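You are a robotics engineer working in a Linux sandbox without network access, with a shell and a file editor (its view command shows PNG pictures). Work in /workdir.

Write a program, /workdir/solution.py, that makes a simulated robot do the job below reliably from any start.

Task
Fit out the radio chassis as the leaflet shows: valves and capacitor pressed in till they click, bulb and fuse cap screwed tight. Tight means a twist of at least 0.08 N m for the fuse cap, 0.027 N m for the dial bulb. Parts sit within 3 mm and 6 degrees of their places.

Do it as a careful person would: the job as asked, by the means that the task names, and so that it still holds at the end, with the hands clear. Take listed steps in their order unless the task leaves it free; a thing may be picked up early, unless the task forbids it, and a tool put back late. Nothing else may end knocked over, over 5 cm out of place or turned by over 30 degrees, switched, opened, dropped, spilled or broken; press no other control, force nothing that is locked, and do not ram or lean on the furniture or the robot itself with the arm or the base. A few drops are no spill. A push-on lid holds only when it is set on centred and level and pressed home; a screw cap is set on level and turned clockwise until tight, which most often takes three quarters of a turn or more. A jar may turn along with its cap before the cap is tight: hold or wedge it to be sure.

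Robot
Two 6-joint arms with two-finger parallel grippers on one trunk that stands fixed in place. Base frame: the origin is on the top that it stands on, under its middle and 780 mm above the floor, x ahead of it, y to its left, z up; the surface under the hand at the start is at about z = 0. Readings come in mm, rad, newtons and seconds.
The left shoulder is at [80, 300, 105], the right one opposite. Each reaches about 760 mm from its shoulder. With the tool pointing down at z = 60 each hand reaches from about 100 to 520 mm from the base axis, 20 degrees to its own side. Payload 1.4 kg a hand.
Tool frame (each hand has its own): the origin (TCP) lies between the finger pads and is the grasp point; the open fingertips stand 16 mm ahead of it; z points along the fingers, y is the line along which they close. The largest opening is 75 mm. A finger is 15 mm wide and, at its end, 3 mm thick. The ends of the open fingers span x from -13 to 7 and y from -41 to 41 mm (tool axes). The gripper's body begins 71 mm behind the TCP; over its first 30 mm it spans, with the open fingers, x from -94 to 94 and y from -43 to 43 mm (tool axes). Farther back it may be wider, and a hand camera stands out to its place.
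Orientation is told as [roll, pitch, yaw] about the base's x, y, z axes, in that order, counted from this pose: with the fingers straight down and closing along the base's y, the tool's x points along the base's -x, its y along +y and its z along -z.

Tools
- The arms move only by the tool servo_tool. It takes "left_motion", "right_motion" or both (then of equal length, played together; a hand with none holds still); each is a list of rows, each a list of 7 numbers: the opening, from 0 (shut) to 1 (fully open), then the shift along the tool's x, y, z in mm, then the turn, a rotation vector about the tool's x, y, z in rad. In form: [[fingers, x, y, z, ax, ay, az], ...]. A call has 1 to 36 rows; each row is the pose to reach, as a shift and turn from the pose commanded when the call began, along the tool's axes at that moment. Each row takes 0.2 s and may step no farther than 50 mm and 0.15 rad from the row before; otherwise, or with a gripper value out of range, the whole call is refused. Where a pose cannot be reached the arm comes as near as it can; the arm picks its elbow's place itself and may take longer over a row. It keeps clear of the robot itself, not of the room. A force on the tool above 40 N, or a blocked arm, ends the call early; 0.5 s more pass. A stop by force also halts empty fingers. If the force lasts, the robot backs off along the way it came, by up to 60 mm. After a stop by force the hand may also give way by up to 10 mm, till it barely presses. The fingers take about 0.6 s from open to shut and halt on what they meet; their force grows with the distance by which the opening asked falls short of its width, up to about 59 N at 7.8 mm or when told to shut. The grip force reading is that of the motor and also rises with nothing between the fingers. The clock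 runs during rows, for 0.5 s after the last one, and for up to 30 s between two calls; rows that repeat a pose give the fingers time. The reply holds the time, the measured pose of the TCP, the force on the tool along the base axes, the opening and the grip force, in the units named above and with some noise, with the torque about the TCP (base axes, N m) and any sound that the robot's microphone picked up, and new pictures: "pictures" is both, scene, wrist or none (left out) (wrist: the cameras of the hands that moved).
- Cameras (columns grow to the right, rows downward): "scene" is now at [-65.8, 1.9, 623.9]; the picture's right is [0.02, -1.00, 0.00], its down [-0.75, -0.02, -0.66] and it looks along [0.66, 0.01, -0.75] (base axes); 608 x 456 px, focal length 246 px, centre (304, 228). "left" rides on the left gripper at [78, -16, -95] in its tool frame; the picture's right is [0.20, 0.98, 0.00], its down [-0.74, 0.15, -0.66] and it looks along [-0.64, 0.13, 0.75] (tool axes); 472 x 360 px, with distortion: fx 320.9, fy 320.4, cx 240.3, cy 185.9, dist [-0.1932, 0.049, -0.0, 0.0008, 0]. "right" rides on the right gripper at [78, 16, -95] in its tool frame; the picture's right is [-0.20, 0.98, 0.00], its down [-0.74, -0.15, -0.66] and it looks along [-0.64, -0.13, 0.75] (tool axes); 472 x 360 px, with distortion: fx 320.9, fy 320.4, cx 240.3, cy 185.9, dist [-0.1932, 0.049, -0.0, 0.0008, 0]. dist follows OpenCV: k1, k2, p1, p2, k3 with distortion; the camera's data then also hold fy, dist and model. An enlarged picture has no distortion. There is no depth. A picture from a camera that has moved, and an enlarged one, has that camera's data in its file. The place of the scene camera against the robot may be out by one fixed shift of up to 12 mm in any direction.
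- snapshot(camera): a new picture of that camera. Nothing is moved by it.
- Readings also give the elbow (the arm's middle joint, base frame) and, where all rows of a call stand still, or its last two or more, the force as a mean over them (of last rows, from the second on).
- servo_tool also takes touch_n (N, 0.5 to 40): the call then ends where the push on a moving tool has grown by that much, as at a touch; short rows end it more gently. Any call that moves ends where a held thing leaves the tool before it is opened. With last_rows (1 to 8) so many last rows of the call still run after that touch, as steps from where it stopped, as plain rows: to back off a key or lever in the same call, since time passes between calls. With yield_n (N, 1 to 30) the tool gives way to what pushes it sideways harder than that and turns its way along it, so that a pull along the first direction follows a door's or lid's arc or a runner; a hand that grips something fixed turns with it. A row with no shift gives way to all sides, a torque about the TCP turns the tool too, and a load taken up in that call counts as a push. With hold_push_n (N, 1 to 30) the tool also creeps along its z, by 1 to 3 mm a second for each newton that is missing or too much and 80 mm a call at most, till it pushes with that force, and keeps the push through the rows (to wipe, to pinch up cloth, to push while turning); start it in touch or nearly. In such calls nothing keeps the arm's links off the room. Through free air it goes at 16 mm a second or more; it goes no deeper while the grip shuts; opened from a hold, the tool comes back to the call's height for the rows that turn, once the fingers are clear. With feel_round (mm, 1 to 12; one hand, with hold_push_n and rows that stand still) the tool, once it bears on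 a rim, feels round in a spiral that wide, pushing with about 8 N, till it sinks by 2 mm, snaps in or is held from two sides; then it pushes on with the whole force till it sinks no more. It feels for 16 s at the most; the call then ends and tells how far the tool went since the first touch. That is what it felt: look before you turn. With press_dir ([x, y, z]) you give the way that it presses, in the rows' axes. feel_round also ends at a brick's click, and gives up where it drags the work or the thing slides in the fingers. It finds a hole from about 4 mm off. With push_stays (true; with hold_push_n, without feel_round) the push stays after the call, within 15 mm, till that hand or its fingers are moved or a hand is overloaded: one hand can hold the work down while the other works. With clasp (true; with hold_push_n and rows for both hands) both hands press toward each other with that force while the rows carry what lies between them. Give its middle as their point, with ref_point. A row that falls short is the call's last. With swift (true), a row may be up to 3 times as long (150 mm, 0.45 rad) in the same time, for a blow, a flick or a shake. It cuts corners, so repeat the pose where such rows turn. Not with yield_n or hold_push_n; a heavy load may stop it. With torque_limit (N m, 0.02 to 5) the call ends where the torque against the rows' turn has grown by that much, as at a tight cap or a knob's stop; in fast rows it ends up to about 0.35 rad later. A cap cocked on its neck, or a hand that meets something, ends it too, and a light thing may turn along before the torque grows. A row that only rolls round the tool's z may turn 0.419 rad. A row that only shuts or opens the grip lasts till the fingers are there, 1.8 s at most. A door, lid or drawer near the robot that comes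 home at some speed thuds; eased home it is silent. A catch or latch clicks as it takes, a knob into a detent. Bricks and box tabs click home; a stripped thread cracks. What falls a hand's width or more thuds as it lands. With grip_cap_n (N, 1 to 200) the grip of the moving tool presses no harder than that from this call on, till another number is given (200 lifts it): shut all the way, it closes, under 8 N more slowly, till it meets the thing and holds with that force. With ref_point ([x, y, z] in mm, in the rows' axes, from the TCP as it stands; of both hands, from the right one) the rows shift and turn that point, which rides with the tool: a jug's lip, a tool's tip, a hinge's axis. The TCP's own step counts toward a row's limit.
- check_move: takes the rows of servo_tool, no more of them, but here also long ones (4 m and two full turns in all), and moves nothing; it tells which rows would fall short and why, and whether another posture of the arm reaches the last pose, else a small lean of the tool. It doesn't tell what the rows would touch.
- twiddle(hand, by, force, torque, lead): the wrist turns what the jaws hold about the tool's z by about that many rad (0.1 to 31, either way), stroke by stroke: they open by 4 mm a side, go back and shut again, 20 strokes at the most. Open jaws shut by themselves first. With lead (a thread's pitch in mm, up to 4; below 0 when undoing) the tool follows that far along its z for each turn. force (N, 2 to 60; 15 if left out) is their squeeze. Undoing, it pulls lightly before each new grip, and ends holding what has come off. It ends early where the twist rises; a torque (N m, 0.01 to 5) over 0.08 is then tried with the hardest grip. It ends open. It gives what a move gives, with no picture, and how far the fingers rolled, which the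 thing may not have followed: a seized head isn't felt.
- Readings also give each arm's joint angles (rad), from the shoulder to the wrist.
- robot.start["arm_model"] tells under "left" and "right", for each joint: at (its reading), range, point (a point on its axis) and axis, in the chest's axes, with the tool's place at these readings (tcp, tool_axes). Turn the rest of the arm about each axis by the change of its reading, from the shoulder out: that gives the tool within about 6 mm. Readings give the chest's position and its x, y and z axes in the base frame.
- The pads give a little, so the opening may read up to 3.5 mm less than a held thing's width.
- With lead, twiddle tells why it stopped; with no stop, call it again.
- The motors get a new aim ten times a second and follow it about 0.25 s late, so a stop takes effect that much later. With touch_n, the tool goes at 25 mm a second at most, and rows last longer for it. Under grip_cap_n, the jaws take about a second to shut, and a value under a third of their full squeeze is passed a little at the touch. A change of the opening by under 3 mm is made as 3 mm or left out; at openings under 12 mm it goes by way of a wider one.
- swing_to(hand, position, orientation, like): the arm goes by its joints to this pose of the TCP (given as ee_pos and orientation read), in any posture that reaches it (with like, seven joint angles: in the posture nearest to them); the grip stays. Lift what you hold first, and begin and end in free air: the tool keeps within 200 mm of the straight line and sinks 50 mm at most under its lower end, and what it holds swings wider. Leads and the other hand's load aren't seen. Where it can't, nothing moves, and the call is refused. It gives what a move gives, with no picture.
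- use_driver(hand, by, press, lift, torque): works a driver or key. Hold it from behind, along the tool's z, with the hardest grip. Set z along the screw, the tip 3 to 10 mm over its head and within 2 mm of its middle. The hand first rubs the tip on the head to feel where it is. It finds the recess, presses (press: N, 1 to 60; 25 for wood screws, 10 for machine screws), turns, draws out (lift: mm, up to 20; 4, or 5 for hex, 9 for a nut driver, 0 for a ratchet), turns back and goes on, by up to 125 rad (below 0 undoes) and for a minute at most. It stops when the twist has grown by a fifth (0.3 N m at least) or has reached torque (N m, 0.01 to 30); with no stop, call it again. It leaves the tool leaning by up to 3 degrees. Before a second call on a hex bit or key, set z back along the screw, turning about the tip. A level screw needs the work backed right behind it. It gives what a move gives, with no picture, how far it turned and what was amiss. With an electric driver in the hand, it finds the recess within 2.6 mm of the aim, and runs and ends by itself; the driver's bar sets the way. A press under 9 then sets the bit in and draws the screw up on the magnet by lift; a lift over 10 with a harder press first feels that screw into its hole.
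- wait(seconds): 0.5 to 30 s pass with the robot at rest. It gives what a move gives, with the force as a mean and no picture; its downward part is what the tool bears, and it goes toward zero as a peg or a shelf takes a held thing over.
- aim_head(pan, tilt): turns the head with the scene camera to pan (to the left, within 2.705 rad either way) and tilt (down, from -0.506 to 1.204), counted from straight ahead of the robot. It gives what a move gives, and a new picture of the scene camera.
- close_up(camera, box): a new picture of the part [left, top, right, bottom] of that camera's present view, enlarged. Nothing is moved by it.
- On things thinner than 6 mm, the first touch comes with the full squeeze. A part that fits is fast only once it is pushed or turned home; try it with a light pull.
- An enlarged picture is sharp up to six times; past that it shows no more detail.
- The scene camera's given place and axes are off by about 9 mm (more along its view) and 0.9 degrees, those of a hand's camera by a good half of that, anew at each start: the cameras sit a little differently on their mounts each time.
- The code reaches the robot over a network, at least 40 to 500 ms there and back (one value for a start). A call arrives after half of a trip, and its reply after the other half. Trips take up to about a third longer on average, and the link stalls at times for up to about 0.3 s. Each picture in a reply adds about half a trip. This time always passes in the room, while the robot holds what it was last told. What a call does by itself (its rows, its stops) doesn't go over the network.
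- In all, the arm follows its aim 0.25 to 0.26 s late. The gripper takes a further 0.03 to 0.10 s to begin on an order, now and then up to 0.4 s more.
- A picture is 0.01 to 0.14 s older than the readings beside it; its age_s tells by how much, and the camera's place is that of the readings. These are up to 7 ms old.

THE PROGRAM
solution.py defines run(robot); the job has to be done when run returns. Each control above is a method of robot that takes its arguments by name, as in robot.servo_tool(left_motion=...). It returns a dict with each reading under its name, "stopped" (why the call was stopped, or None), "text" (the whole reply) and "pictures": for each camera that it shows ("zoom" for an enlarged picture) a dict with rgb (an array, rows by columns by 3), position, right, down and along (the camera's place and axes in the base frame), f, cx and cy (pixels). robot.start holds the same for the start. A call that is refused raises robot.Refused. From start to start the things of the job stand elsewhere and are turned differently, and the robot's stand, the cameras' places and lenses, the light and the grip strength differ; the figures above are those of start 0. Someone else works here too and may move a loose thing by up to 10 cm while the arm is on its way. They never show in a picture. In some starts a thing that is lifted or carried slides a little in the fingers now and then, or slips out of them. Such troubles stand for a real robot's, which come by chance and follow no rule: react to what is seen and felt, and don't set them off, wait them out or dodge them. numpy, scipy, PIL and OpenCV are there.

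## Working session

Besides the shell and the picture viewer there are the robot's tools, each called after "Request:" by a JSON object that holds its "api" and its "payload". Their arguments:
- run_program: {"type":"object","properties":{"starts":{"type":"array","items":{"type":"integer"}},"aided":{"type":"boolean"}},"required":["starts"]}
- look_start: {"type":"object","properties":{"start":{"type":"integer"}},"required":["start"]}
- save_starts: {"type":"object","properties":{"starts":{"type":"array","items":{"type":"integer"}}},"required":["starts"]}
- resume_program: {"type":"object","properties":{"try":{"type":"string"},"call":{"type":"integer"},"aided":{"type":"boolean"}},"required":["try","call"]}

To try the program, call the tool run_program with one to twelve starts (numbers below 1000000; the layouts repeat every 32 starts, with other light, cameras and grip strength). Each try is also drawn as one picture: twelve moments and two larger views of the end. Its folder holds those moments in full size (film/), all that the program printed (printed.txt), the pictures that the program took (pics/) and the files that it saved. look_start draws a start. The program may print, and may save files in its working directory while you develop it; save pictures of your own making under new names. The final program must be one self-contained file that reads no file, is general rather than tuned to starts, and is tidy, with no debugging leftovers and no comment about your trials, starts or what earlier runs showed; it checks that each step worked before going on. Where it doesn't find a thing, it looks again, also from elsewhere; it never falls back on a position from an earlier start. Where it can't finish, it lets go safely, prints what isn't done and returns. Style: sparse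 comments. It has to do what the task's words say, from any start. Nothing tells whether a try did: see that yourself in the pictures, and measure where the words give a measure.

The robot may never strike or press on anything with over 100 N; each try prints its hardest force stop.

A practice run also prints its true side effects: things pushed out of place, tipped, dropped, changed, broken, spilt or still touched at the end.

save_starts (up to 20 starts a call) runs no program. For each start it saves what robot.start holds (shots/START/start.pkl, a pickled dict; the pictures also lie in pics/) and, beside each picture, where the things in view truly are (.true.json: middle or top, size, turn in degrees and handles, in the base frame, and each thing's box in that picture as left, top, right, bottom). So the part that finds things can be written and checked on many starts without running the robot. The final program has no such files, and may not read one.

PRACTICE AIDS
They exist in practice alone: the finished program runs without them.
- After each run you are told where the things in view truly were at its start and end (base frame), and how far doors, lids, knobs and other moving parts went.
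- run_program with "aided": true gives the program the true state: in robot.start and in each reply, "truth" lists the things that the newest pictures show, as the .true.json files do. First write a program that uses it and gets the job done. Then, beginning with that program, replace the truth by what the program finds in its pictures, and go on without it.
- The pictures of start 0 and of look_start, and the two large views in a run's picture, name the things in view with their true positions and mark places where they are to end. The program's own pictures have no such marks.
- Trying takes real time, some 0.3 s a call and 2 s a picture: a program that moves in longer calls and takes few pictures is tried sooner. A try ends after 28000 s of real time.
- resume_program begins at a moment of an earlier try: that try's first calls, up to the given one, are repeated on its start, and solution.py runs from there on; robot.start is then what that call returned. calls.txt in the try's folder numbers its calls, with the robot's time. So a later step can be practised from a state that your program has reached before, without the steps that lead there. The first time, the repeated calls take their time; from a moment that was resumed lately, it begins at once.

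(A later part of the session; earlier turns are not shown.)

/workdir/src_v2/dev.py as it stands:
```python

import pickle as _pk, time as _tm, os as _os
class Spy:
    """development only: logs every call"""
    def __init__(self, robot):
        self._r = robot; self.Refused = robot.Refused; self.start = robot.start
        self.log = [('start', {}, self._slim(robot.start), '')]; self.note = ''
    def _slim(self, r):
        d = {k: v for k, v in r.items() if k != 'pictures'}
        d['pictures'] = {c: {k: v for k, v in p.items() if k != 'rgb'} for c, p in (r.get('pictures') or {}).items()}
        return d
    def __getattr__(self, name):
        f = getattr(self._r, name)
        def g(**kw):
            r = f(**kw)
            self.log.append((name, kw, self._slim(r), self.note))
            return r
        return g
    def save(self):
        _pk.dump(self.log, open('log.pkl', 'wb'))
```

Request:
{"api": "run_program", "payload": {"starts": [32,33,34,35,36,38], "aided": true}}

```text
start 32: the program ran to its end; ended at 491 s after 252 calls; force stops 0; side effects: none; picture: runs/015_start32/film.png
truly, at the start (base frame, mm): radio chassis middle [384.0, 20.0, 59.0], turned -90.0 degrees; screening can middle [390.0, 235.0, 44.0], turned -90.0 degrees; screening can middle [236.0, 249.0, 16.0], turned -88.0 degrees; screening can middle [359.0, -183.0, 44.0], turned -180.0 degrees; copper coil middle [283.0, -234.0, 37.0], turned -113.0 degrees; fuse cartridge middle [276.0, -110.0, 27.0], turned -15.0 degrees; small valve middle [259.0, 99.0, 11.0], turned 172.0 degrees; small valve middle [469.0, 380.0, 20.0], turned -137.0 degrees; small valve middle [496.0, 314.0, 20.0], turned 17.0 degrees; large valve middle [465.0, 235.0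, 55.0], turned -90.0 degrees; red valve middle [465.0, -195.0, 49.0], turned -90.0 degrees; blue capacitor middle [397.0, -426.0, 15.0], turned 45.0 degrees; fuse cap middle [375.0, -305.0, 24.0], turned 109.0 degrees; dial bulb middle [416.0, -210.0, 17.0], turned 121.0 degrees; rechargeable battery middle [300.0, -440.0, 25.0], turned -71.0 degrees; number wheel middle [505.0, -470.0, 52.0], turned to 0.0 degrees (shut 0.0, open 270.0)
truly, at the end (base frame, mm): radio chassis middle [384.0, 20.0, 59.0], turned -90.0 degrees; screening can middle [390.0, 235.0, 44.0], turned -90.0 degrees; screening can middle [236.0, 249.0, 16.0], turned -88.0 degrees; screening can middle [359.0, -183.0, 44.0], turned -180.0 degrees; silver coil middle [228.0, 437.0, 13.0], turned -37.0 degrees; copper coil middle [283.0, -234.0, 37.0], turned -113.0 degrees; small valve middle [259.0, 99.0, 11.0], turned 172.0 degrees; small valve middle [469.0, 380.0, 20.0], turned -137.0 degrees; small valve middle [496.0, 314.0, 20.0], turned 17.0 degrees; large valve middle [430.0, 63.0, 103.0], turned -107.0 degrees; red valve middle [465.0, -195.0, 49.0], turned -90.0 degrees; blue capacitor middle [397.0, -426.0, 15.0], turned 45.0 degrees; fuse cap middle [435.0, -115.0, 84.0], turned 143.0 degrees; dial bulb middle [417.0, -210.0, 17.0], turned 121.0 degrees; rechargeable battery middle [300.0, -440.0, 25.0], turned -71.0 degrees; battery middle [240.0, -440.0, 25.0], turned -48.0 degrees
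truly, parts that move: number wheel turns from 0 (shut) to 270 (open) degrees: 0 at the start, 0 to 0 on the way, 0 at the end; coin counter switch slides from 0 (shut) to 25 (open) mm: 0 at the start, 0 to 0 on the way, 0 at the end

start 33: the program ran to its end; ended at 552 s after 285 calls; force stops 0; side effects: none; picture: runs/015_start33/film.png
truly, at the start (base frame, mm): radio chassis middle [384.0, -80.0, 59.0], turned -90.0 degrees; screening can middle [390.0, 135.0, 44.0], turned -90.0 degrees; screening can middle [366.0, 245.0, 44.0], turned -157.0 degrees; screening can middle [375.0, -279.0, 44.0], turned -108.0 degrees; silver coil middle [458.0, 245.0, 37.0], turned -120.0 degrees; copper coil middle [405.0, -413.0, 37.0], turned 5.0 degrees; fuse cartridge middle [255.0, -236.0, 6.0], turned -90.0 degrees; small valve middle [307.0, 116.0, 20.0], turned -6.0 degrees; small valve middle [291.0, 241.0, 20.0], turned 86.0 degrees; small valve middle [377.0, 328.0, 11.0], turned 16.0 degrees; large valve middle [465.0, 135.0, 55.0], turned -90.0 degrees; red valve middle [465.0, -295.0, 49.0], turned -90.0 degrees; blue capacitor middle [478.0, -443.0, 24.0], turned 167.0 degrees; fuse cap middle [347.0, -426.0, 24.0], turned -86.0 degrees; dial bulb middle [451.0, -387.0, 17.0], turned 72.0 degrees; radio board middle [390.0, -80.0, 9.0], turned -90.0 degrees
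truly, at the end (base frame, mm): radio chassis middle [384.0, -80.0, 59.0], turned -90.0 degrees; screening can middle [390.0, 135.0, 44.0], turned -90.0 degrees; screening can middle [366.0, 245.0, 44.0], turned -157.0 degrees; screening can middle [375.0, -279.0, 44.0], turned -108.0 degrees; silver coil middle [458.0, 245.0, 37.0], turned -120.0 degrees; copper coil middle [350.0, -123.0, 85.0], turned 1.0 degrees; small valve middle [307.0, 116.0, 20.0], turned -6.0 degrees; small valve middle [291.0, 241.0, 20.0], turned 86.0 degrees; small valve middle [377.0, 328.0, 11.0], turned 16.0 degrees; large valve middle [465.0, 135.0, 55.0], turned -90.0 degrees; red valve middle [465.0, -295.0, 49.0], turned -90.0 degrees; blue capacitor middle [478.0, -443.0, 24.0], turned 167.0 degrees; fuse cap middle [435.0, -215.0, 84.0], turned 2.0 degrees; dial bulb middle [451.0, -387.0, 17.0], turned 72.0 degrees; rechargeable battery middle [300.0, -540.0, 25.0], turned -71.0 degrees; battery middle [240.0, -540.0, 25.0], turned -48.0 degrees
truly, parts that move: number wheel turns from 0 (shut) to 270 (open) degrees: 0 at the start, 0 to 0 on the way, 0 at the end; coin counter switch slides from 0 (shut) to 25 (open) mm: 0 at the start, 0 to 0 on the way, 0 at the end

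start 34: the program ran to its end; ended at 499 s after 232 calls; force stops 0; side effects: none; picture: runs/015_start34/film.png
truly, at the start (base frame, mm): radio chassis middle [384.0, -80.0, 59.0], turned -90.0 degrees; screening can middle [390.0, 135.0, 44.0], turned -90.0 degrees; screening can middle [455.0, 330.0, 17.0], turned -1.0 degrees; screening can middle [362.0, -298.0, 44.0], turned -42.0 degrees; silver coil middle [402.0, 236.0, 37.0], turned -13.0 degrees; copper coil middle [528.0, -440.0, 28.0], turned 177.0 degrees; fuse cartridge middle [315.0, -295.0, 27.0], turned -90.0 degrees; small valve middle [220.0, 62.0, 11.0], turned -20.0 degrees; small valve middle [327.0, 328.0, 11.0], turned -172.0 degrees; small valve middle [368.0, 332.0, 11.0], turned 76.0 degrees; large valve middle [465.0, 135.0, 55.0], turned -90.0 degrees; red valve middle [452.0, -291.0, 25.0], turned -39.0 degrees; blue capacitor middle [477.0, -430.0, 24.0], turned 148.0 degrees; fuse cap middle [351.0, -453.0, 24.0], turned 106.0 degrees; radio board middle [390.0, -80.0, 9.0], turned -90.0 degrees; rechargeable battery middle [300.0, -540.0, 25.0], turned -71.0 degrees
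truly, at the end (base frame, mm): radio chassis middle [384.0, -80.0, 59.0], turned -90.0 degrees; screening can middle [390.0, 135.0, 44.0], turned -90.0 degrees; screening can middle [455.0, 330.0, 17.0], turned -2.0 degrees; screening can middle [362.0, -298.0, 44.0], turned -42.0 degrees; silver coil middle [351.0, -11.0, 85.0], turned -90.0 degrees; copper coil middle [528.0, -440.0, 28.0], turned 177.0 degrees; fuse cartridge middle [315.0, -295.0, 27.0], turned -90.0 degrees; small valve middle [220.0, 62.0, 11.0], turned -20.0 degrees; small valve middle [327.0, 328.0, 11.0], turned -172.0 degrees; small valve middle [368.0, 332.0, 11.0], turned 76.0 degrees; large valve middle [465.0, 135.0, 55.0], turned -90.0 degrees; red valve middle [430.0, -157.0, 97.0], turned -83.0 degrees; blue capacitor middle [430.0, -98.0, 91.0], turned -65.0 degrees; fuse cap middle [351.0, -453.0, 24.0], turned 106.0 degrees; dial bulb middle [220.0, -408.0, 8.0], turned -175.0 degrees; battery middle [240.0, -540.0, 25.0], turned -48.0 degrees
truly, parts that move: number wheel turns from 0 (shut) to 270 (open) degrees: 0 at the start, 0 to 0 on the way, 0 at the end; coin counter switch slides from 0 (shut) to 25 (open) mm: 0 at the start, 0 to 0 on the way, 0 at the end

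start 35: the program ran to its end; ended at 354 s after 158 calls; force stops 0; side effects: rad valve0 is still touched; picture: runs/015_start35/film.png
truly, at the start (base frame, mm): radio chassis middle [384.0, 20.0, 59.0], turned -90.0 degrees; screening can middle [390.0, 235.0, 44.0], turned -90.0 degrees; screening can middle [368.0, -199.0, 44.0], turned 169.0 degrees; silver coil middle [405.0, 357.0, 37.0], turned 137.0 degrees; copper coil middle [422.0, -288.0, 37.0], turned -19.0 degrees; fuse cartridge middle [276.0, -166.0, 27.0], turned -63.0 degrees; small valve middle [254.0, 193.0, 16.0], turned -139.0 degrees; small valve middle [574.0, 262.0, 11.0], turned -28.0 degrees; small valve middle [448.0, 319.0, 20.0], turned 10.0 degrees; large valve middle [465.0, 235.0, 55.0], turned -90.0 degrees; red valve middle [451.0, -177.0, 24.0], turned 100.0 degrees; blue capacitor middle [425.0, -344.0, 24.0], turned -149.0 degrees; fuse cap middle [352.0, -309.0, 24.0], turned -168.0 degrees; dial bulb middle [504.0, -310.0, 17.0], turned 61.0 degrees; rechargeable battery middle [300.0, -440.0, 25.0], turned -71.0 degrees; number wheel middle [505.0, -470.0, 52.0], turned to 0.0 degrees (shut 0.0, open 270.0)
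truly, at the end (base frame, mm): radio chassis middle [384.0, 20.0, 59.0], turned -90.0 degrees; screening can middle [390.0, 235.0, 44.0], turned -90.0 degrees; screening can middle [219.0, 412.0, 35.0], turned -3.0 degrees; screening can middle [368.0, -199.0, 44.0], turned 169.0 degrees; silver coil middle [405.0, 357.0, 37.0], turned 137.0 degrees; fuse cartridge middle [276.0, -166.0, 27.0], turned -63.0 degrees; small valve middle [123.0, 54.0, 59.0], turned -24.0 degrees; small valve middle [574.0, 262.0, 11.0], turned -28.0 degrees; small valve middle [448.0, 319.0, 20.0], turned 10.0 degrees; large valve middle [465.0, 235.0, 55.0], turned -90.0 degrees; fuse cap middle [352.0, -309.0, 24.0], turned -168.0 degrees; radio board middle [390.0, 20.0, 9.0], turned -90.0 degrees
truly, parts that move: number wheel turns from 0 (shut) to 270 (open) degrees: 0 at the start, 0 to 0 on the way, 0 at the end; coin counter switch slides from 0 (shut) to 25 (open) mm: 0 at the start, 0 to 0 on the way, 0 at the end
FAILED small valve left the small valve cannot be made out in the fingers
                                                        ~~~~~~~~~~~~~~^^
  File "solution.py", line 1696, in free_hands
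    self.set_down(arm, self.bring(arm, Plan(self.arms, part, None, self.solids(part)), [1, 2]))
                       ~~~~~~~~~~^^^^^^^^^^^^^^^^^^^^^^^^^^^^^^^^^^^^^^^^^^^^^^^^^^^^^^^^^^^^^
  File "solution.py", line 1676, in bring
    self.measure_hold(arm)
    ~~~~~~~~~~~~~~~~~^^^^^
  File "solution.py", line 1634, in measure_hold
    raise Trouble('the %s cannot be made out in the fingers' % kind.name)
<run_path>.Trouble: the small valve cannot be made out in the fingers

start 36: the program ran to its end; ended at 305 s after 145 calls; force stops 0; side effects: rad rectifier is still touched; picture: runs/015_start36/film.png
truly, at the start (base frame, mm): radio chassis middle [384.0, -80.0, 59.0], turned -90.0 degrees; screening can middle [390.0, 135.0, 44.0], turned -90.0 degrees; screening can middle [426.0, 291.0, 44.0], turned -146.0 degrees; screening can middle [360.0, -290.0, 44.0], turned 10.0 degrees; silver coil middle [372.0, 324.0, 28.0], turned 115.0 degrees; copper coil middle [218.0, -377.0, 28.0], turned -49.0 degrees; fuse cartridge middle [297.0, -289.0, 27.0], turned 116.0 degrees; small valve middle [253.0, 115.0, 15.0], turned -172.0 degrees; small valve middle [257.0, 252.0, 16.0], turned 142.0 degrees; small valve middle [281.0, 344.0, 11.0], turned -180.0 degrees; large valve middle [463.0, 115.0, 28.0], turned -77.0 degrees; red valve middle [465.0, -295.0, 49.0], turned -90.0 degrees; blue capacitor middle [475.0, -376.0, 24.0], turned 134.0 degrees; radio board middle [390.0, -80.0, 9.0], turned -90.0 degrees; rechargeable battery middle [300.0, -540.0, 25.0], turned -71.0 degrees; radio leaflet middle [605.0, -80.0, 133.0], turned -90.0 degrees
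truly, at the end (base frame, mm): radio chassis middle [384.0, -80.0, 59.0], turned -90.0 degrees; screening can middle [390.0, 135.0, 44.0], turned -90.0 degrees; screening can middle [426.0, 291.0, 44.0], turned -146.0 degrees; screening can middle [360.0, -290.0, 44.0], turned 10.0 degrees; silver coil middle [372.0, 324.0, 28.0], turned 115.0 degrees; copper coil middle [218.0, -377.0, 28.0], turned -49.0 degrees; fuse cartridge middle [297.0, -289.0, 27.0], turned 116.0 degrees; small valve middle [253.0, 115.0, 15.0], turned -173.0 degrees; small valve middle [257.0, 252.0, 16.0], turned 141.0 degrees; large valve middle [129.0, -82.0, 67.0], turned -6.0 degrees; red valve middle [465.0, -295.0, 49.0], turned -90.0 degrees; blue capacitor middle [475.0, -376.0, 24.0], turned 134.0 degrees; fuse cap middle [294.0, -487.0, 15.0], turned 19.0 degrees; dial bulb middle [267.0, -443.0, 11.0], turned 162.0 degrees; radio board middle [390.0, -80.0, 9.0], turned -90.0 degrees; rechargeable battery middle [300.0, -540.0, 25.0], turned -71.0 degrees
truly, parts that move: number wheel turns from 0 (shut) to 270 (open) degrees: 0 at the start, 0 to 0 on the way, 0 at the end; coin counter switch slides from 0 (shut) to 25 (open) mm: 0 at the start, 0 to 0 on the way, 0 at the end
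FAILED large valve large valve the large valve cannot be made out in the fingers
                                                        ~~~~~~~~~~~~~~^^
  File "solution.py", line 1696, in free_hands
    self.set_down(arm, self.bring(arm, Plan(self.arms, part, None, self.solids(part)), [1, 2]))
                       ~~~~~~~~~~^^^^^^^^^^^^^^^^^^^^^^^^^^^^^^^^^^^^^^^^^^^^^^^^^^^^^^^^^^^^^
  File "solution.py", line 1676, in bring
    self.measure_hold(arm)
    ~~~~~~~~~~~~~~~~~^^^^^
  File "solution.py", line 1634, in measure_hold
    raise Trouble('the %s cannot be made out in the fingers' % kind.name)
<run_path>.Trouble: the large valve cannot be made out in the fingers

start 38: the program ran to its end; ended at 542 s after 222 calls; force stops 0; side effects: rad valve2 is still touched; picture: runs/015_start38/film.png
truly, at the start (base frame, mm): radio chassis middle [384.0, 20.0, 59.0], turned -90.0 degrees; screening can middle [390.0, 235.0, 44.0], turned -90.0 degrees; screening can middle [439.0, 392.0, 44.0], turned 41.0 degrees; screening can middle [390.0, -195.0, 44.0], turned -90.0 degrees; silver coil middle [390.0, 441.0, 13.0], turned -20.0 degrees; copper coil middle [486.0, -282.0, 37.0], turned 143.0 degrees; fuse cartridge middle [315.0, -195.0, 27.0], turned -90.0 degrees; small valve middle [258.0, 174.0, 16.0], turned 142.0 degrees; small valve middle [352.0, 432.0, 11.0], turned -158.0 degrees; small valve middle [228.0, 388.0, 11.0], turned 65.0 degrees; large valve middle [465.0, 235.0, 55.0], turned -90.0 degrees; red valve middle [447.0, -178.0, 24.0], turned 105.0 degrees; blue capacitor middle [490.0, -230.0, 24.0], turned 104.0 degrees; fuse cap middle [356.0, -350.0, 24.0], turned 42.0 degrees; dial bulb middle [468.0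, -346.0, 17.0], turned 111.0 degrees; rechargeable battery middle [300.0, -440.0, 25.0], turned -71.0 degrees
truly, at the end (base frame, mm): radio chassis middle [384.0, 20.0, 59.0], turned -90.0 degrees; screening can middle [390.0, 235.0, 44.0], turned -90.0 degrees; screening can middle [439.0, 392.0, 44.0], turned 41.0 degrees; screening can middle [390.0, -195.0, 44.0], turned -90.0 degrees; silver coil middle [390.0, 441.0, 13.0], turned -20.0 degrees; copper coil middle [486.0, -282.0, 37.0], turned 143.0 degrees; fuse cartridge middle [315.0, -195.0, 27.0], turned -90.0 degrees; small valve middle [258.0, 174.0, 16.0], turned 142.0 degrees; small valve middle [352.0, 432.0, 11.0], turned -158.0 degrees; small valve middle [154.0, -146.0, 56.0], turned 70.0 degrees; large valve middle [465.0, 235.0, 55.0], turned -90.0 degrees; red valve middle [447.0, -178.0, 24.0], turned 105.0 degrees; blue capacitor middle [490.0, -230.0, 24.0], turned 104.0 degrees; radio board middle [390.0, 20.0, 9.0], turned -90.0 degrees; battery middle [240.0, -440.0, 25.0], turned -48.0 degrees; rechargeable battery middle [300.0, -440.0, 25.0], turned -71.0 degrees
truly, parts that move: number wheel turns from 0 (shut) to 270 (open) degrees: 0 at the start, 0 to 0 on the way, 0 at the end; coin counter switch slides from 0 (shut) to 25 (open) mm: 0 at the start, 0 to 0 on the way, 0 at the end; embosser lever turns from 0 (shut) to 35 (open) degrees: -0 at the start, -0 to -0 on the way, -0 at the end
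FAILED small valve right the small valve cannot be made out in the fingers
                                                        ~~~~~~~~~~~~~~^^
  File "solution.py", line 1696, in free_hands
    self.set_down(arm, self.bring(arm, Plan(self.arms, part, None, self.solids(part)), [1, 2]))
                       ~~~~~~~~~~^^^^^^^^^^^^^^^^^^^^^^^^^^^^^^^^^^^^^^^^^^^^^^^^^^^^^^^^^^^^^
  File "solution.py", line 1676, in bring
    self.measure_hold(arm)
    ~~~~~~~~~~~~~~~~~^^^^^
  File "solution.py", line 1634, in measure_hold
    raise Trouble('the %s cannot be made out in the fingers' % kind.name)
<run_path>.Trouble: the small valve cannot be made out in the fingers
```

```bash
cd /workdir && ls && wc -l src/*.py && ls runs | tail -20 && cat n.sh && cat build.sh
```

```text
__pycache__
build.sh
cal2.py
cal3.py
cal_chassis.py
cal_coil.py
cal_fing.py
cal_fing2.py
cal_fing3.py
cal_parts.py
cal_parts2.py
data.py
exp1.py
exp2.py
exp3.py
exp4.py
exp5.py
exp6.py
exp7.py
exp8.py
exp_b.py
exp_base.py
f.sh
layouts.py
lib.py
lib_old.py
mont.py
n.sh
pics
py
runs
shots
show_parts.py
solution.py
src
src_old
src_v2
src_v3
src_v4
start0
sub.py
t_chassis.py
t_col.py
t_find.py
t_gt.py
t_land.py
t_plan.py
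t_survey.py
tmp
tools.py
  253 src/arm.py
  159 src/bench.py
   66 src/dev.py
  266 src/find.py
  368 src/job.py
  152 src/kin.py
   83 src/look.py
  187 src/model.py
  224 src/plan.py
  219 src/vis.py
 1977 total
010_start32
010_start33
010_start34
010_start35
010_start36
010_start37
010_start38
010_start39
011_start32
011_start34
011_start39
012_start32
013_start32
014_start32
015_start32
015_start33
015_start34
015_start35
015_start36
015_start38
#!/bin/sh
# n.sh run pattern : notes of a run
grep -E "${2:-.}" runs/$1/notes.txt | sed -e 's/stopped in row //' -e 's/ (right hand)//' -e 's/ (left hand)//' -e 's/  */ /g' | cut -c1-${W:-230}
#!/bin/sh
cd /workdir; cat src/kin.py src/vis.py src/model.py src/arm.py src/plan.py src/look.py src/find.py src/bench.py src/job.py src/dev.py "$@" > solution.py; python3 -m py_compile solution.py
```

```bash
cd /workdir && cat src/job.py
```

```text
# ---------------------------------------------------------------- the job

STEPS = [(BULB, 'bulb'), (FUSE, 'fuse'), (CAP, 'fuse'), (LARGE, 'large valve'), (CAPACITOR, 'capacitor'), (RED, 'red valve')]
STEPS += [(kind, socket) for kind in (SMALL, CAN) for socket in ('left', 'middle', 'right')]
STEPS += [(COPPER, 'copper coil'), (SILVER, 'silver coil')]
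CLICKING = [LARGE, CAPACITOR, RED, SMALL]
# the foot's height when set on the thread and when tight, and the squeeze and twist to screw with
THREADS = {BULB: (5.5, -0.5, 22, 0.06), CAP: (17.5, 11.5, 30, 0.16)}
PITCH = 2.0
# how a part may sit in the fingers, and how it may slide there, in the tool's axes
PLAY, SLIDE = np.array([1.5, 0.8, 1.5, 0.012, 0.03, 0.012]), np.array([6, 0.3, 6, 0.005, 0.15, 0.005])


class Seat:
    """Where a part is to end."""

    def __init__(self, kind, name):
        self.kind, self.name = kind, name
        self.T = shift([*SOCKETS[name][:2], PLATE + 0.7])
        self.mouth = SOCKETS[name][4] - 0.7
        self.rest, self.home = THREADS.get(kind, (0, 0))[:2]

    def at(self, height):
        return shift(height * UP) @ self.T

    def offset(self, T):
        return T[:3, 3] - self.T[:3, 3]

    def holds(self, T):
        return alike(self.kind, T, self.at(self.home), 2.6, 0.09)


class Hands(Bench):
    """Taking parts up, measuring them in the fingers and setting them down."""

    def confirm(self, arm, part):
        """Looks at the part from close by, and tells whether it is as it was thought to be."""
        kind, before, cover = part.kind, part.T, self.cover(part)
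        view = arm.look_at(kind.frame(before, 10))
        spread = leeway(kind, before) + [0, 0, 2.5 if floor_at(*before[:2, 3]) == PLATE else 0.7, 0.005, 0.005, 0]
        fit = refind(kind, before, view, spread, spread * [2, 2, 1, 1, 1, 1], cover)
        other = fit_part(kind, flipped(kind, fit.T), [view], spread / 2, [1.5, 1, 0.5], cover)
        self.note('confirm', kind.name, fit.score, fit.count, 'flip', other.evidence - fit.evidence, 'moved', ((fit.T - before) @ kind.middle)[:3, 3], np.degrees(angle_between(fit.T[:3, 2], before[:3, 2])), draw=(view, kind, fit.T))
        if kind is not FUSE and other.evidence > fit.evidence + 3.5:
            fit = other
        if fit.score < 0.5:
            self.parts.remove(part)
            raise Trouble('the %s is not where it was' % kind.name)
        part.T = fit.T
        return alike(kind, fit.T, before, 6, 0.15)

    def take(self, part, move):
        arm, kind, planned = move.arm, part.kind, part.T
        width = grip_width(kind, move.hold)
        self.park(self.arms[arm.side > 0])
        arm.grip = min(1, (width + 11) / FULL)
        self.go(arm, move.pick @ shift([0, 0, -50]))
        if not self.confirm(arm, part):
            return False
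        pick = part.T @ inv(planned) @ move.pick
        arm.glide(pick @ shift([0, 0, -40]), pick @ shift([0, 0, -10]))
        arm.glide(pick, step=5)
        self.note('at', arm.T[:3, 3] - pick[:3, 3], arm=arm)
        arm.open_to(0, 1, grip_cap_n=kind.squeeze)
        if not -5 < arm.opening - width < 3:
            self.note('missed', width, arm=arm)
            self.parts.remove(part)
            self.withdraw(arm, width + 11)
            raise Trouble('the fingers missed the %s' % kind.name)
        arm.load, arm.hold, part.likeness = part, pinched(kind, inv(arm.T) @ part.T), None
        self.lift(arm)
        self.measure_hold(arm)
        return True

    def lift(self, arm):
        x, y, z = arm.held[:3, 3]
        height = max(30, PLATE + arm.load.kind.rise - z) if floor_at(x, y) == PLATE else 30
        arm.glide(shift(height * UP) @ arm.T)

    def measure_hold(self, arm, view=None):
        part, kind = arm.load, arm.load.kind
        if not arm.laden:
            raise Trouble('the %s has left the fingers' % kind.name)
        view = view or arm.look_at(kind.frame(arm.held, 8))
        tool = view.T @ inv(arm.lens)
        fit = refind(kind, tool @ pinched(kind, arm.hold), view, PLAY, SLIDE, self.cover(part), tool[:3, :3])
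        self.note('hold', fit.score, fit.count, 'slid', (inv(tool) @ fit.T - arm.hold)[:3, 3], np.degrees(angle_between(fit.T[:3, 2], (tool @ arm.hold)[:3, 2])), arm=arm, draw=(view, kind, fit.T))
        if fit.score < 0.45:
            raise Trouble('the %s cannot be made out in the fingers' % kind.name)
        arm.hold = inv(tool) @ fit.T

    def sight(self, arm, points, free=False):
        """Measures the hand against the chassis; gives a close view of the points."""
        wide, close = arm.look(), arm.look_at(points)
        bodies = self.bodies(arm.load) + ([(arm.load.kind.block, arm.held)] if arm.load else [])
        fit = locate([wide, close], [2, 1.5, 1, 0.5], (3, 0.01), bodies)
        self.note('sight', fit.score, fit.count, (wide.T @ inv(arm.lens) - arm.T)[:3, 3])
        if fit.score < 0.4:
            raise Trouble('the %s hand cannot make out the chassis' % arm.hand)
        if free:
            arm.add_sighting(wide, fit.information)
        tool = wide.T @ inv(arm.lens)
        arm.nudge = tool @ inv(arm.T) @ arm.nudge
        close.covers = hand_covers(tool, arm.opening)
        return close

    def withdraw(self, arm, opening, part=None):
        """Opens the fingers and draws them straight back."""
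        arm.open_to(opening, 3)
        tools = arm.T @ shift(np.outer([30, 40, 50], -UP))
        q = arm.joints_for(tools)
        clear = (arm.room(q) > 0.02) & (arm.gaps(q, opening, self.solids(part)) > 0)
        arm.glide(tools[max(0, clear.cumprod().sum() - 1)], step=10)

    def let_go(self, arm):
        part, arm.load = arm.load, None
        self.withdraw(arm, grip_width(part.kind, arm.hold) + 8, part)

    @staticmethod
    def tool_for(arm, T):
        """The tool's pose that gives its load the pose T."""
        return aligned(arm.load.kind, T, arm.held) @ inv(arm.hold)

    def bring(self, arm, plan, levels):
        """Takes the load to over the best place for it as it sits in the fingers; gives that place."""
        part = arm.load
        for _ in range(4):
            hold = arm.hold
            part.level, goal, put = plan.best_put(arm, hold, levels)
            self.go(arm, shift((30 if part.level else part.kind.rise) * UP) @ put)
            self.measure_hold(arm)
            if alike(part.kind, hold, arm.hold, 3, 0.08):
                break
        return goal

    def set_down(self, arm, goal):
        part = arm.load
        arm.glide(self.tool_for(arm, shift(12 * UP) @ goal))
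        arm.glide(self.tool_for(arm, shift(3 * UP) @ goal), step=4)
        arm.push(1.5, 5)
        self.note('down', (arm.held - goal)[:3, 3], arm.held[:3, 2], arm=arm)
        part.T = shift(((arm.held - goal) @ part.kind.middle)[:3, 3] * [1, 1, 0]) @ goal
        self.let_go(arm)

    def free_hands(self):
        """Sets down what a hand still holds; forgets where a part is that has left it."""
        for arm in self.arms:
            part = arm.load
            if part and arm.laden:
                self.lift(arm)
                self.set_down(arm, self.bring(arm, Plan(self.arms, part, None, self.solids(part)), [1, 2]))
            elif part:
                part.T, part.level, arm.load = arm.held, 3, None
                if floor_at(*part.T[:2, 3]) < PLATE or part.T[2, 3] > PLATE + 20:
                    self.parts.remove(part)
                self.withdraw(arm, 2 * part.kind.radius + 8, part)


class Job(Hands):
    def fit_out(self, kind, name):
        seat, troubles = Seat(kind, name), 0
        self.check_table()
        for _ in range(24):
            try:
                if self.advance(seat):
                    return
            except (Trouble, self.robot.Refused) as trouble:
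                self.note('TROUBLE', trouble)
                troubles += 1
                if troubles > 5:
                    raise
                self.free_hands()
                self.survey()
        raise Trouble('the %s does not get to its socket' % kind.name)

    def advance(self, seat):
        """Makes one carry, and tells whether the seat is filled."""
        plan, move = self.choose(seat)
        arm, part = move.arm, plan.part
        self.note('move', part.kind.name, arm.hand, 'level', move.level, 'cost %.1f tilt %.0f' % (move.cost, np.degrees(np.arctan2(-move.hold[0, 2], -move.hold[2, 2]))), 'for', seat.name)
        if not self.take(part, move):
            return False
        goal = self.bring(arm, plan, range(move.level, 3))
        if part.level:
            self.set_down(arm, goal)
            part.level = 3 if plan.seat is None else part.level
            return False
        if not self.insert(arm, seat):
            self.note('NOT HOME')
            return False
        part.socket, part.T = seat.name, seat.at(seat.home)
        return True

    def choose(self, seat):
        """The next carry: of a part for this seat, or of one that is in its way."""
        parts = [part for part in self.loose() if part.kind is seat.kind]
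        if not parts:
            raise Trouble('no %s was found' % seat.kind.name)
        parts, goal = [part for part in parts if part.level < 3] or parts, seat.at(seat.rest)
        for self.clutter[0].give in (0, 6, 12):
            plans = [Plan(self.arms, part, goal, self.solids(part)) for part in parts]
            options = [(plan, move) for plan in plans if (move := plan.first_move(plan.part.level - 1))]
            if options:
                return min(options, key=lambda option: option[1].cost)
            for part in parts:
                others = [other for other in self.loose() if other is not part]
                others = sorted(others, key=lambda other: np.linalg.norm(other.middle - part.middle))[:4]
                for group in [[other] for other in others] + [others]:
                    if Plan(self.arms, part, goal, self.solids(part, *group)).first_move(2):
                        for other in group:
                            plan = Plan(self.arms, other, None, self.solids(other))
                            if move := plan.first_move(1):
                                return plan, move
        raise Trouble('the %s cannot be got at' % seat.kind.name)

    def foot_over(self, arm, seat, free=False):
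        """Measures how the load's foot stands against its seat."""
        points = np.vstack([seat.kind.frame(arm.held, 6), apply(seat.at(seat.mouth), corners([-22, -22, -8], [22, 22, 0]))])
        self.measure_hold(arm, self.sight(arm, points, free))
        self.note('FOOT', seat.offset(arm.held), arm.held[:2, 2], self.true(seat))
        return seat.offset(arm.held)

    def enter(self, arm, seat):
        """Gets the load's foot into the socket's mouth."""
        self.foot_over(arm, seat, True)
        if seat.kind in (CAP, CAN):
            arm.glide(self.tool_for(arm, seat.at(seat.rest + seat.kind.rise - 4)), step=5)
        for _ in range(5):
            arm.glide(self.tool_for(arm, seat.at(seat.mouth + 9)), step=8)
            self.foot_over(arm, seat, True)
            arm.glide(self.tool_for(arm, seat.at(seat.mouth + 4)), step=3)
            arm.glide(self.tool_for(arm, seat.at(seat.mouth + 1.5)), step=3)
            foot = seat.offset(arm.held)
            arm.push(2, 3)
            if seat.offset(arm.held)[2] < seat.mouth - 4 and self.foot_over(arm, seat)[2] < seat.mouth - 2.2:
                return
            for width in (3, 3.5, 4.5):
                arm.stir(-foot, width, 2, 32)
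                foot = self.foot_over(arm, seat)
                if foot[2] < seat.mouth - 2.2 or (seat.kind is CAP and width > 3 and np.hypot(*foot[:2]) < 2):
                    return
                if np.hypot(*foot[:2]) > 6 or arm.held[2, 2] < 0.997:
                    break
            arm.glide(shift(8 * UP) @ arm.T, step=4)
        raise Trouble('the %s does not go into its socket' % seat.kind.name)

    def sink(self, arm, seat):
        """Works the load down its socket; gives the height that its foot is left at."""
        for force in (7, 11, 15, 19, 23) if seat.kind is FUSE else (4, 8, 12):
            if seat.kind is FUSE:
                arm.wriggle(seat.at(seat.mouth)[:3, 3], force)
            else:
                arm.stir([0, 0, 0], 2.5, force, 14)
            self.note('sink', force, seat.offset(arm.held), arm=arm)
            height = self.foot_over(arm, seat)[2]
            if height < (4 if seat.kind in CLICKING else 0.5 if seat.kind is FUSE else 1.5):
                break
        return height

    def press(self, arm, seat):
        """Presses down, till the click where one is due, and eases off again."""
        for force in (18, 24, 30) if seat.kind in CLICKING else (25,) if seat.kind is FUSE else (10,):
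            if 'snap' not in arm.sounds:
                arm.push(force, 6)
                self.note('press', force, seat.offset(arm.T), arm=arm)
        arm.push(1, 8)

    def insert(self, arm, seat):
        part, kind, arm.sounds = arm.load, seat.kind, ''
        self.enter(arm, seat)
        height = seat.rest if kind in THREADS else self.sink(arm, seat)
        if kind in CLICKING:
            self.press(arm, seat)
        else:
            arm.push(1, 6)
        clicked = 'snap' in arm.sounds
        part.T = seat.at(0 if clicked else max(height, 0))
        self.let_go(arm)
        self.examine(arm, part, seat)
        if kind in THREADS:
            return self.screw(part, seat) and seat.holds(part.T)
        if 1.8 < seat.offset(part.T)[2] < 7 or (kind in CLICKING and not clicked):
            clicked |= self.press_top(part, seat)
        return seat.holds(part.T) and (clicked or kind not in CLICKING)

    def examine(self, arm, part, seat):
        """Measures how the part stands in its socket."""
        kind = part.kind
        view = self.sight(arm, kind.frame(part.T, 12), True)
        fit = refind(kind, part.T, view, [0.7, 0.7, 3, 0.02, 0.02, 0.02], [0.5, 0.5, 5, 0.02, 0.02, 0.01], self.cover(part))
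        self.note('EXAMINE', fit.score, fit.count, seat.offset(fit.T), fit.T[:2, 2], self.true(seat), draw=(view, kind, fit.T))
        if fit.score < 0.45:
            self.parts.remove(part)
            raise Trouble('the %s did not stay in its socket' % kind.name)
        part.T = fit.T

    def press_top(self, part, seat):
        """Presses the part home with the tips of shut fingers, and tells whether it clicked."""
        top = seat.at(seat.offset(part.T)[2] + part.kind.length)
        tools = np.vstack([top @ about(2, np.arange(24) * np.pi / 12) @ about(1, -np.pi - np.radians(tilt)) @ shift([-x, 0, -TIP])
                           for tilt, x in [(0, 4), (10, 1), (20, -2), (30, -4)]])
        stations = [(shift(height * UP) @ tools, 0) for height in (0, 20, -seat.offset(part.T)[2])]
        costs = np.array([cost_of(arm, stations, self.solids(part)) for arm in self.arms]) + np.repeat([0.3, 0, 0.3, 0.8], 24)
        if np.isinf(costs.min()):
            raise Trouble('the %s cannot be pressed' % part.kind.name)
        arm, tool = self.arms[costs.min(1).argmin()], tools[costs.min(0).argmin()]
        self.park(self.arms[arm.side > 0])
        self.go(arm, shift(20 * UP) @ tool)
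        arm.open_to(0, 1, grip_cap_n=20)
        self.sight(arm, part.kind.frame(part.T, 20), True)
        arm.glide(shift(8 * UP) @ tool, step=5)
        arm.glide(shift(2 * UP) @ tool, step=3)
        arm.sounds = ''
        arm.push(4, 3)
        self.press(arm, seat)
        part.T = seat.at(np.clip((arm.T - tool)[2, 3] + seat.offset(part.T)[2] + 1, 0, None))
        arm.glide(shift(20 * UP) @ arm.T)
        arm.open_to(45, 3)
        self.examine(arm, part, seat)
        return 'snap' in arm.sounds

    def sweep(self, part, seat):
        """The arm and the tool's poses, 5 degrees apart and clockwise, for the best stroke."""
        kind, best = part.kind, (np.inf,)
        for arm in self.arms:
            for tilt in (0, 10, 20, 30):
                tools = seat.at(seat.rest) @ about(2, -np.radians(np.arange(0, 360, 5))) @ inv(hold_of(kind.grips[0], tilt, 6))
                cost = cost_of(arm, [(shift(-depth * UP) @ tools, 2 * kind.radius + 9) for depth in (0, 5)], self.solids(part))
                for count in (25, 19, 13, 9):
                    windows = (np.arange(72)[:, None] + np.arange(count)) % 72
                    worst = cost[windows].max(1) + 60 / count + 0.02 * tilt
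                    if worst.min() < best[0]:
                        best = (worst.min(), arm, tools[windows[worst.argmin()]])
        if np.isinf(best[0]):
            raise Trouble('there is no room to turn the %s' % kind.name)
        return best[1:]

    def screw(self, part, seat):
        """Turns the part clockwise, stroke by stroke, till twice in a row the twist stops the hand."""
        kind, width = part.kind, 2 * part.kind.radius
        (arm, tools), (squeeze, twist) = self.sweep(part, seat), THREADS[kind][2:]
        self.park(self.arms[arm.side > 0])
        arm.grip = (width + 9) / FULL
        self.go(arm, tools[0] @ shift([0, 0, -35]))
        self.sight(arm, kind.frame(part.T, 15), True)
        arm.glide(tools[0], step=8)
        turned, stops = 0.0, 0
        while stops < 2 and turned < 28:
            lower = shift(-min(PITCH * turned / (2 * np.pi), seat.rest - seat.home - 1) * UP)
            arm.glide(lower @ tools[0])
            arm.open_to(0, 1, grip_cap_n=squeeze)
            if abs(arm.opening - width + 1) > 3:
                break
            T = arm.T
            turns = [seat.at(-min(k, 3)) @ about(2, -np.radians(5 * k)) @ inv(seat.T) @ T for k in range(1, len(tools))]
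            stopped = arm.trace(T, turns, torque_limit=twist)['stopped']
            angle = -twist_of(arm.T @ inv(T))[5]
            turned += max(angle, 0.2)
            stops = 0 if 'torque' not in (stopped or '') else stops + 1 if angle < 0.45 else 1
            self.note('stroke', np.degrees(angle), 'dz', (arm.T - T)[2, 3], self.true(seat) if stopped else '', arm=arm)
            arm.open_to(width + 9, 1)
            arm.follow(arm.joints_for(lower @ tools[np.clip(round(np.degrees(angle) / 5), 0, len(tools) - 1)::-1]), step=20)
        part.T = seat.at(seat.home if stops == 2 else seat.rest)
        self.withdraw(arm, width + 9, part)
        self.examine(arm, part, seat)
        return stops == 2
```

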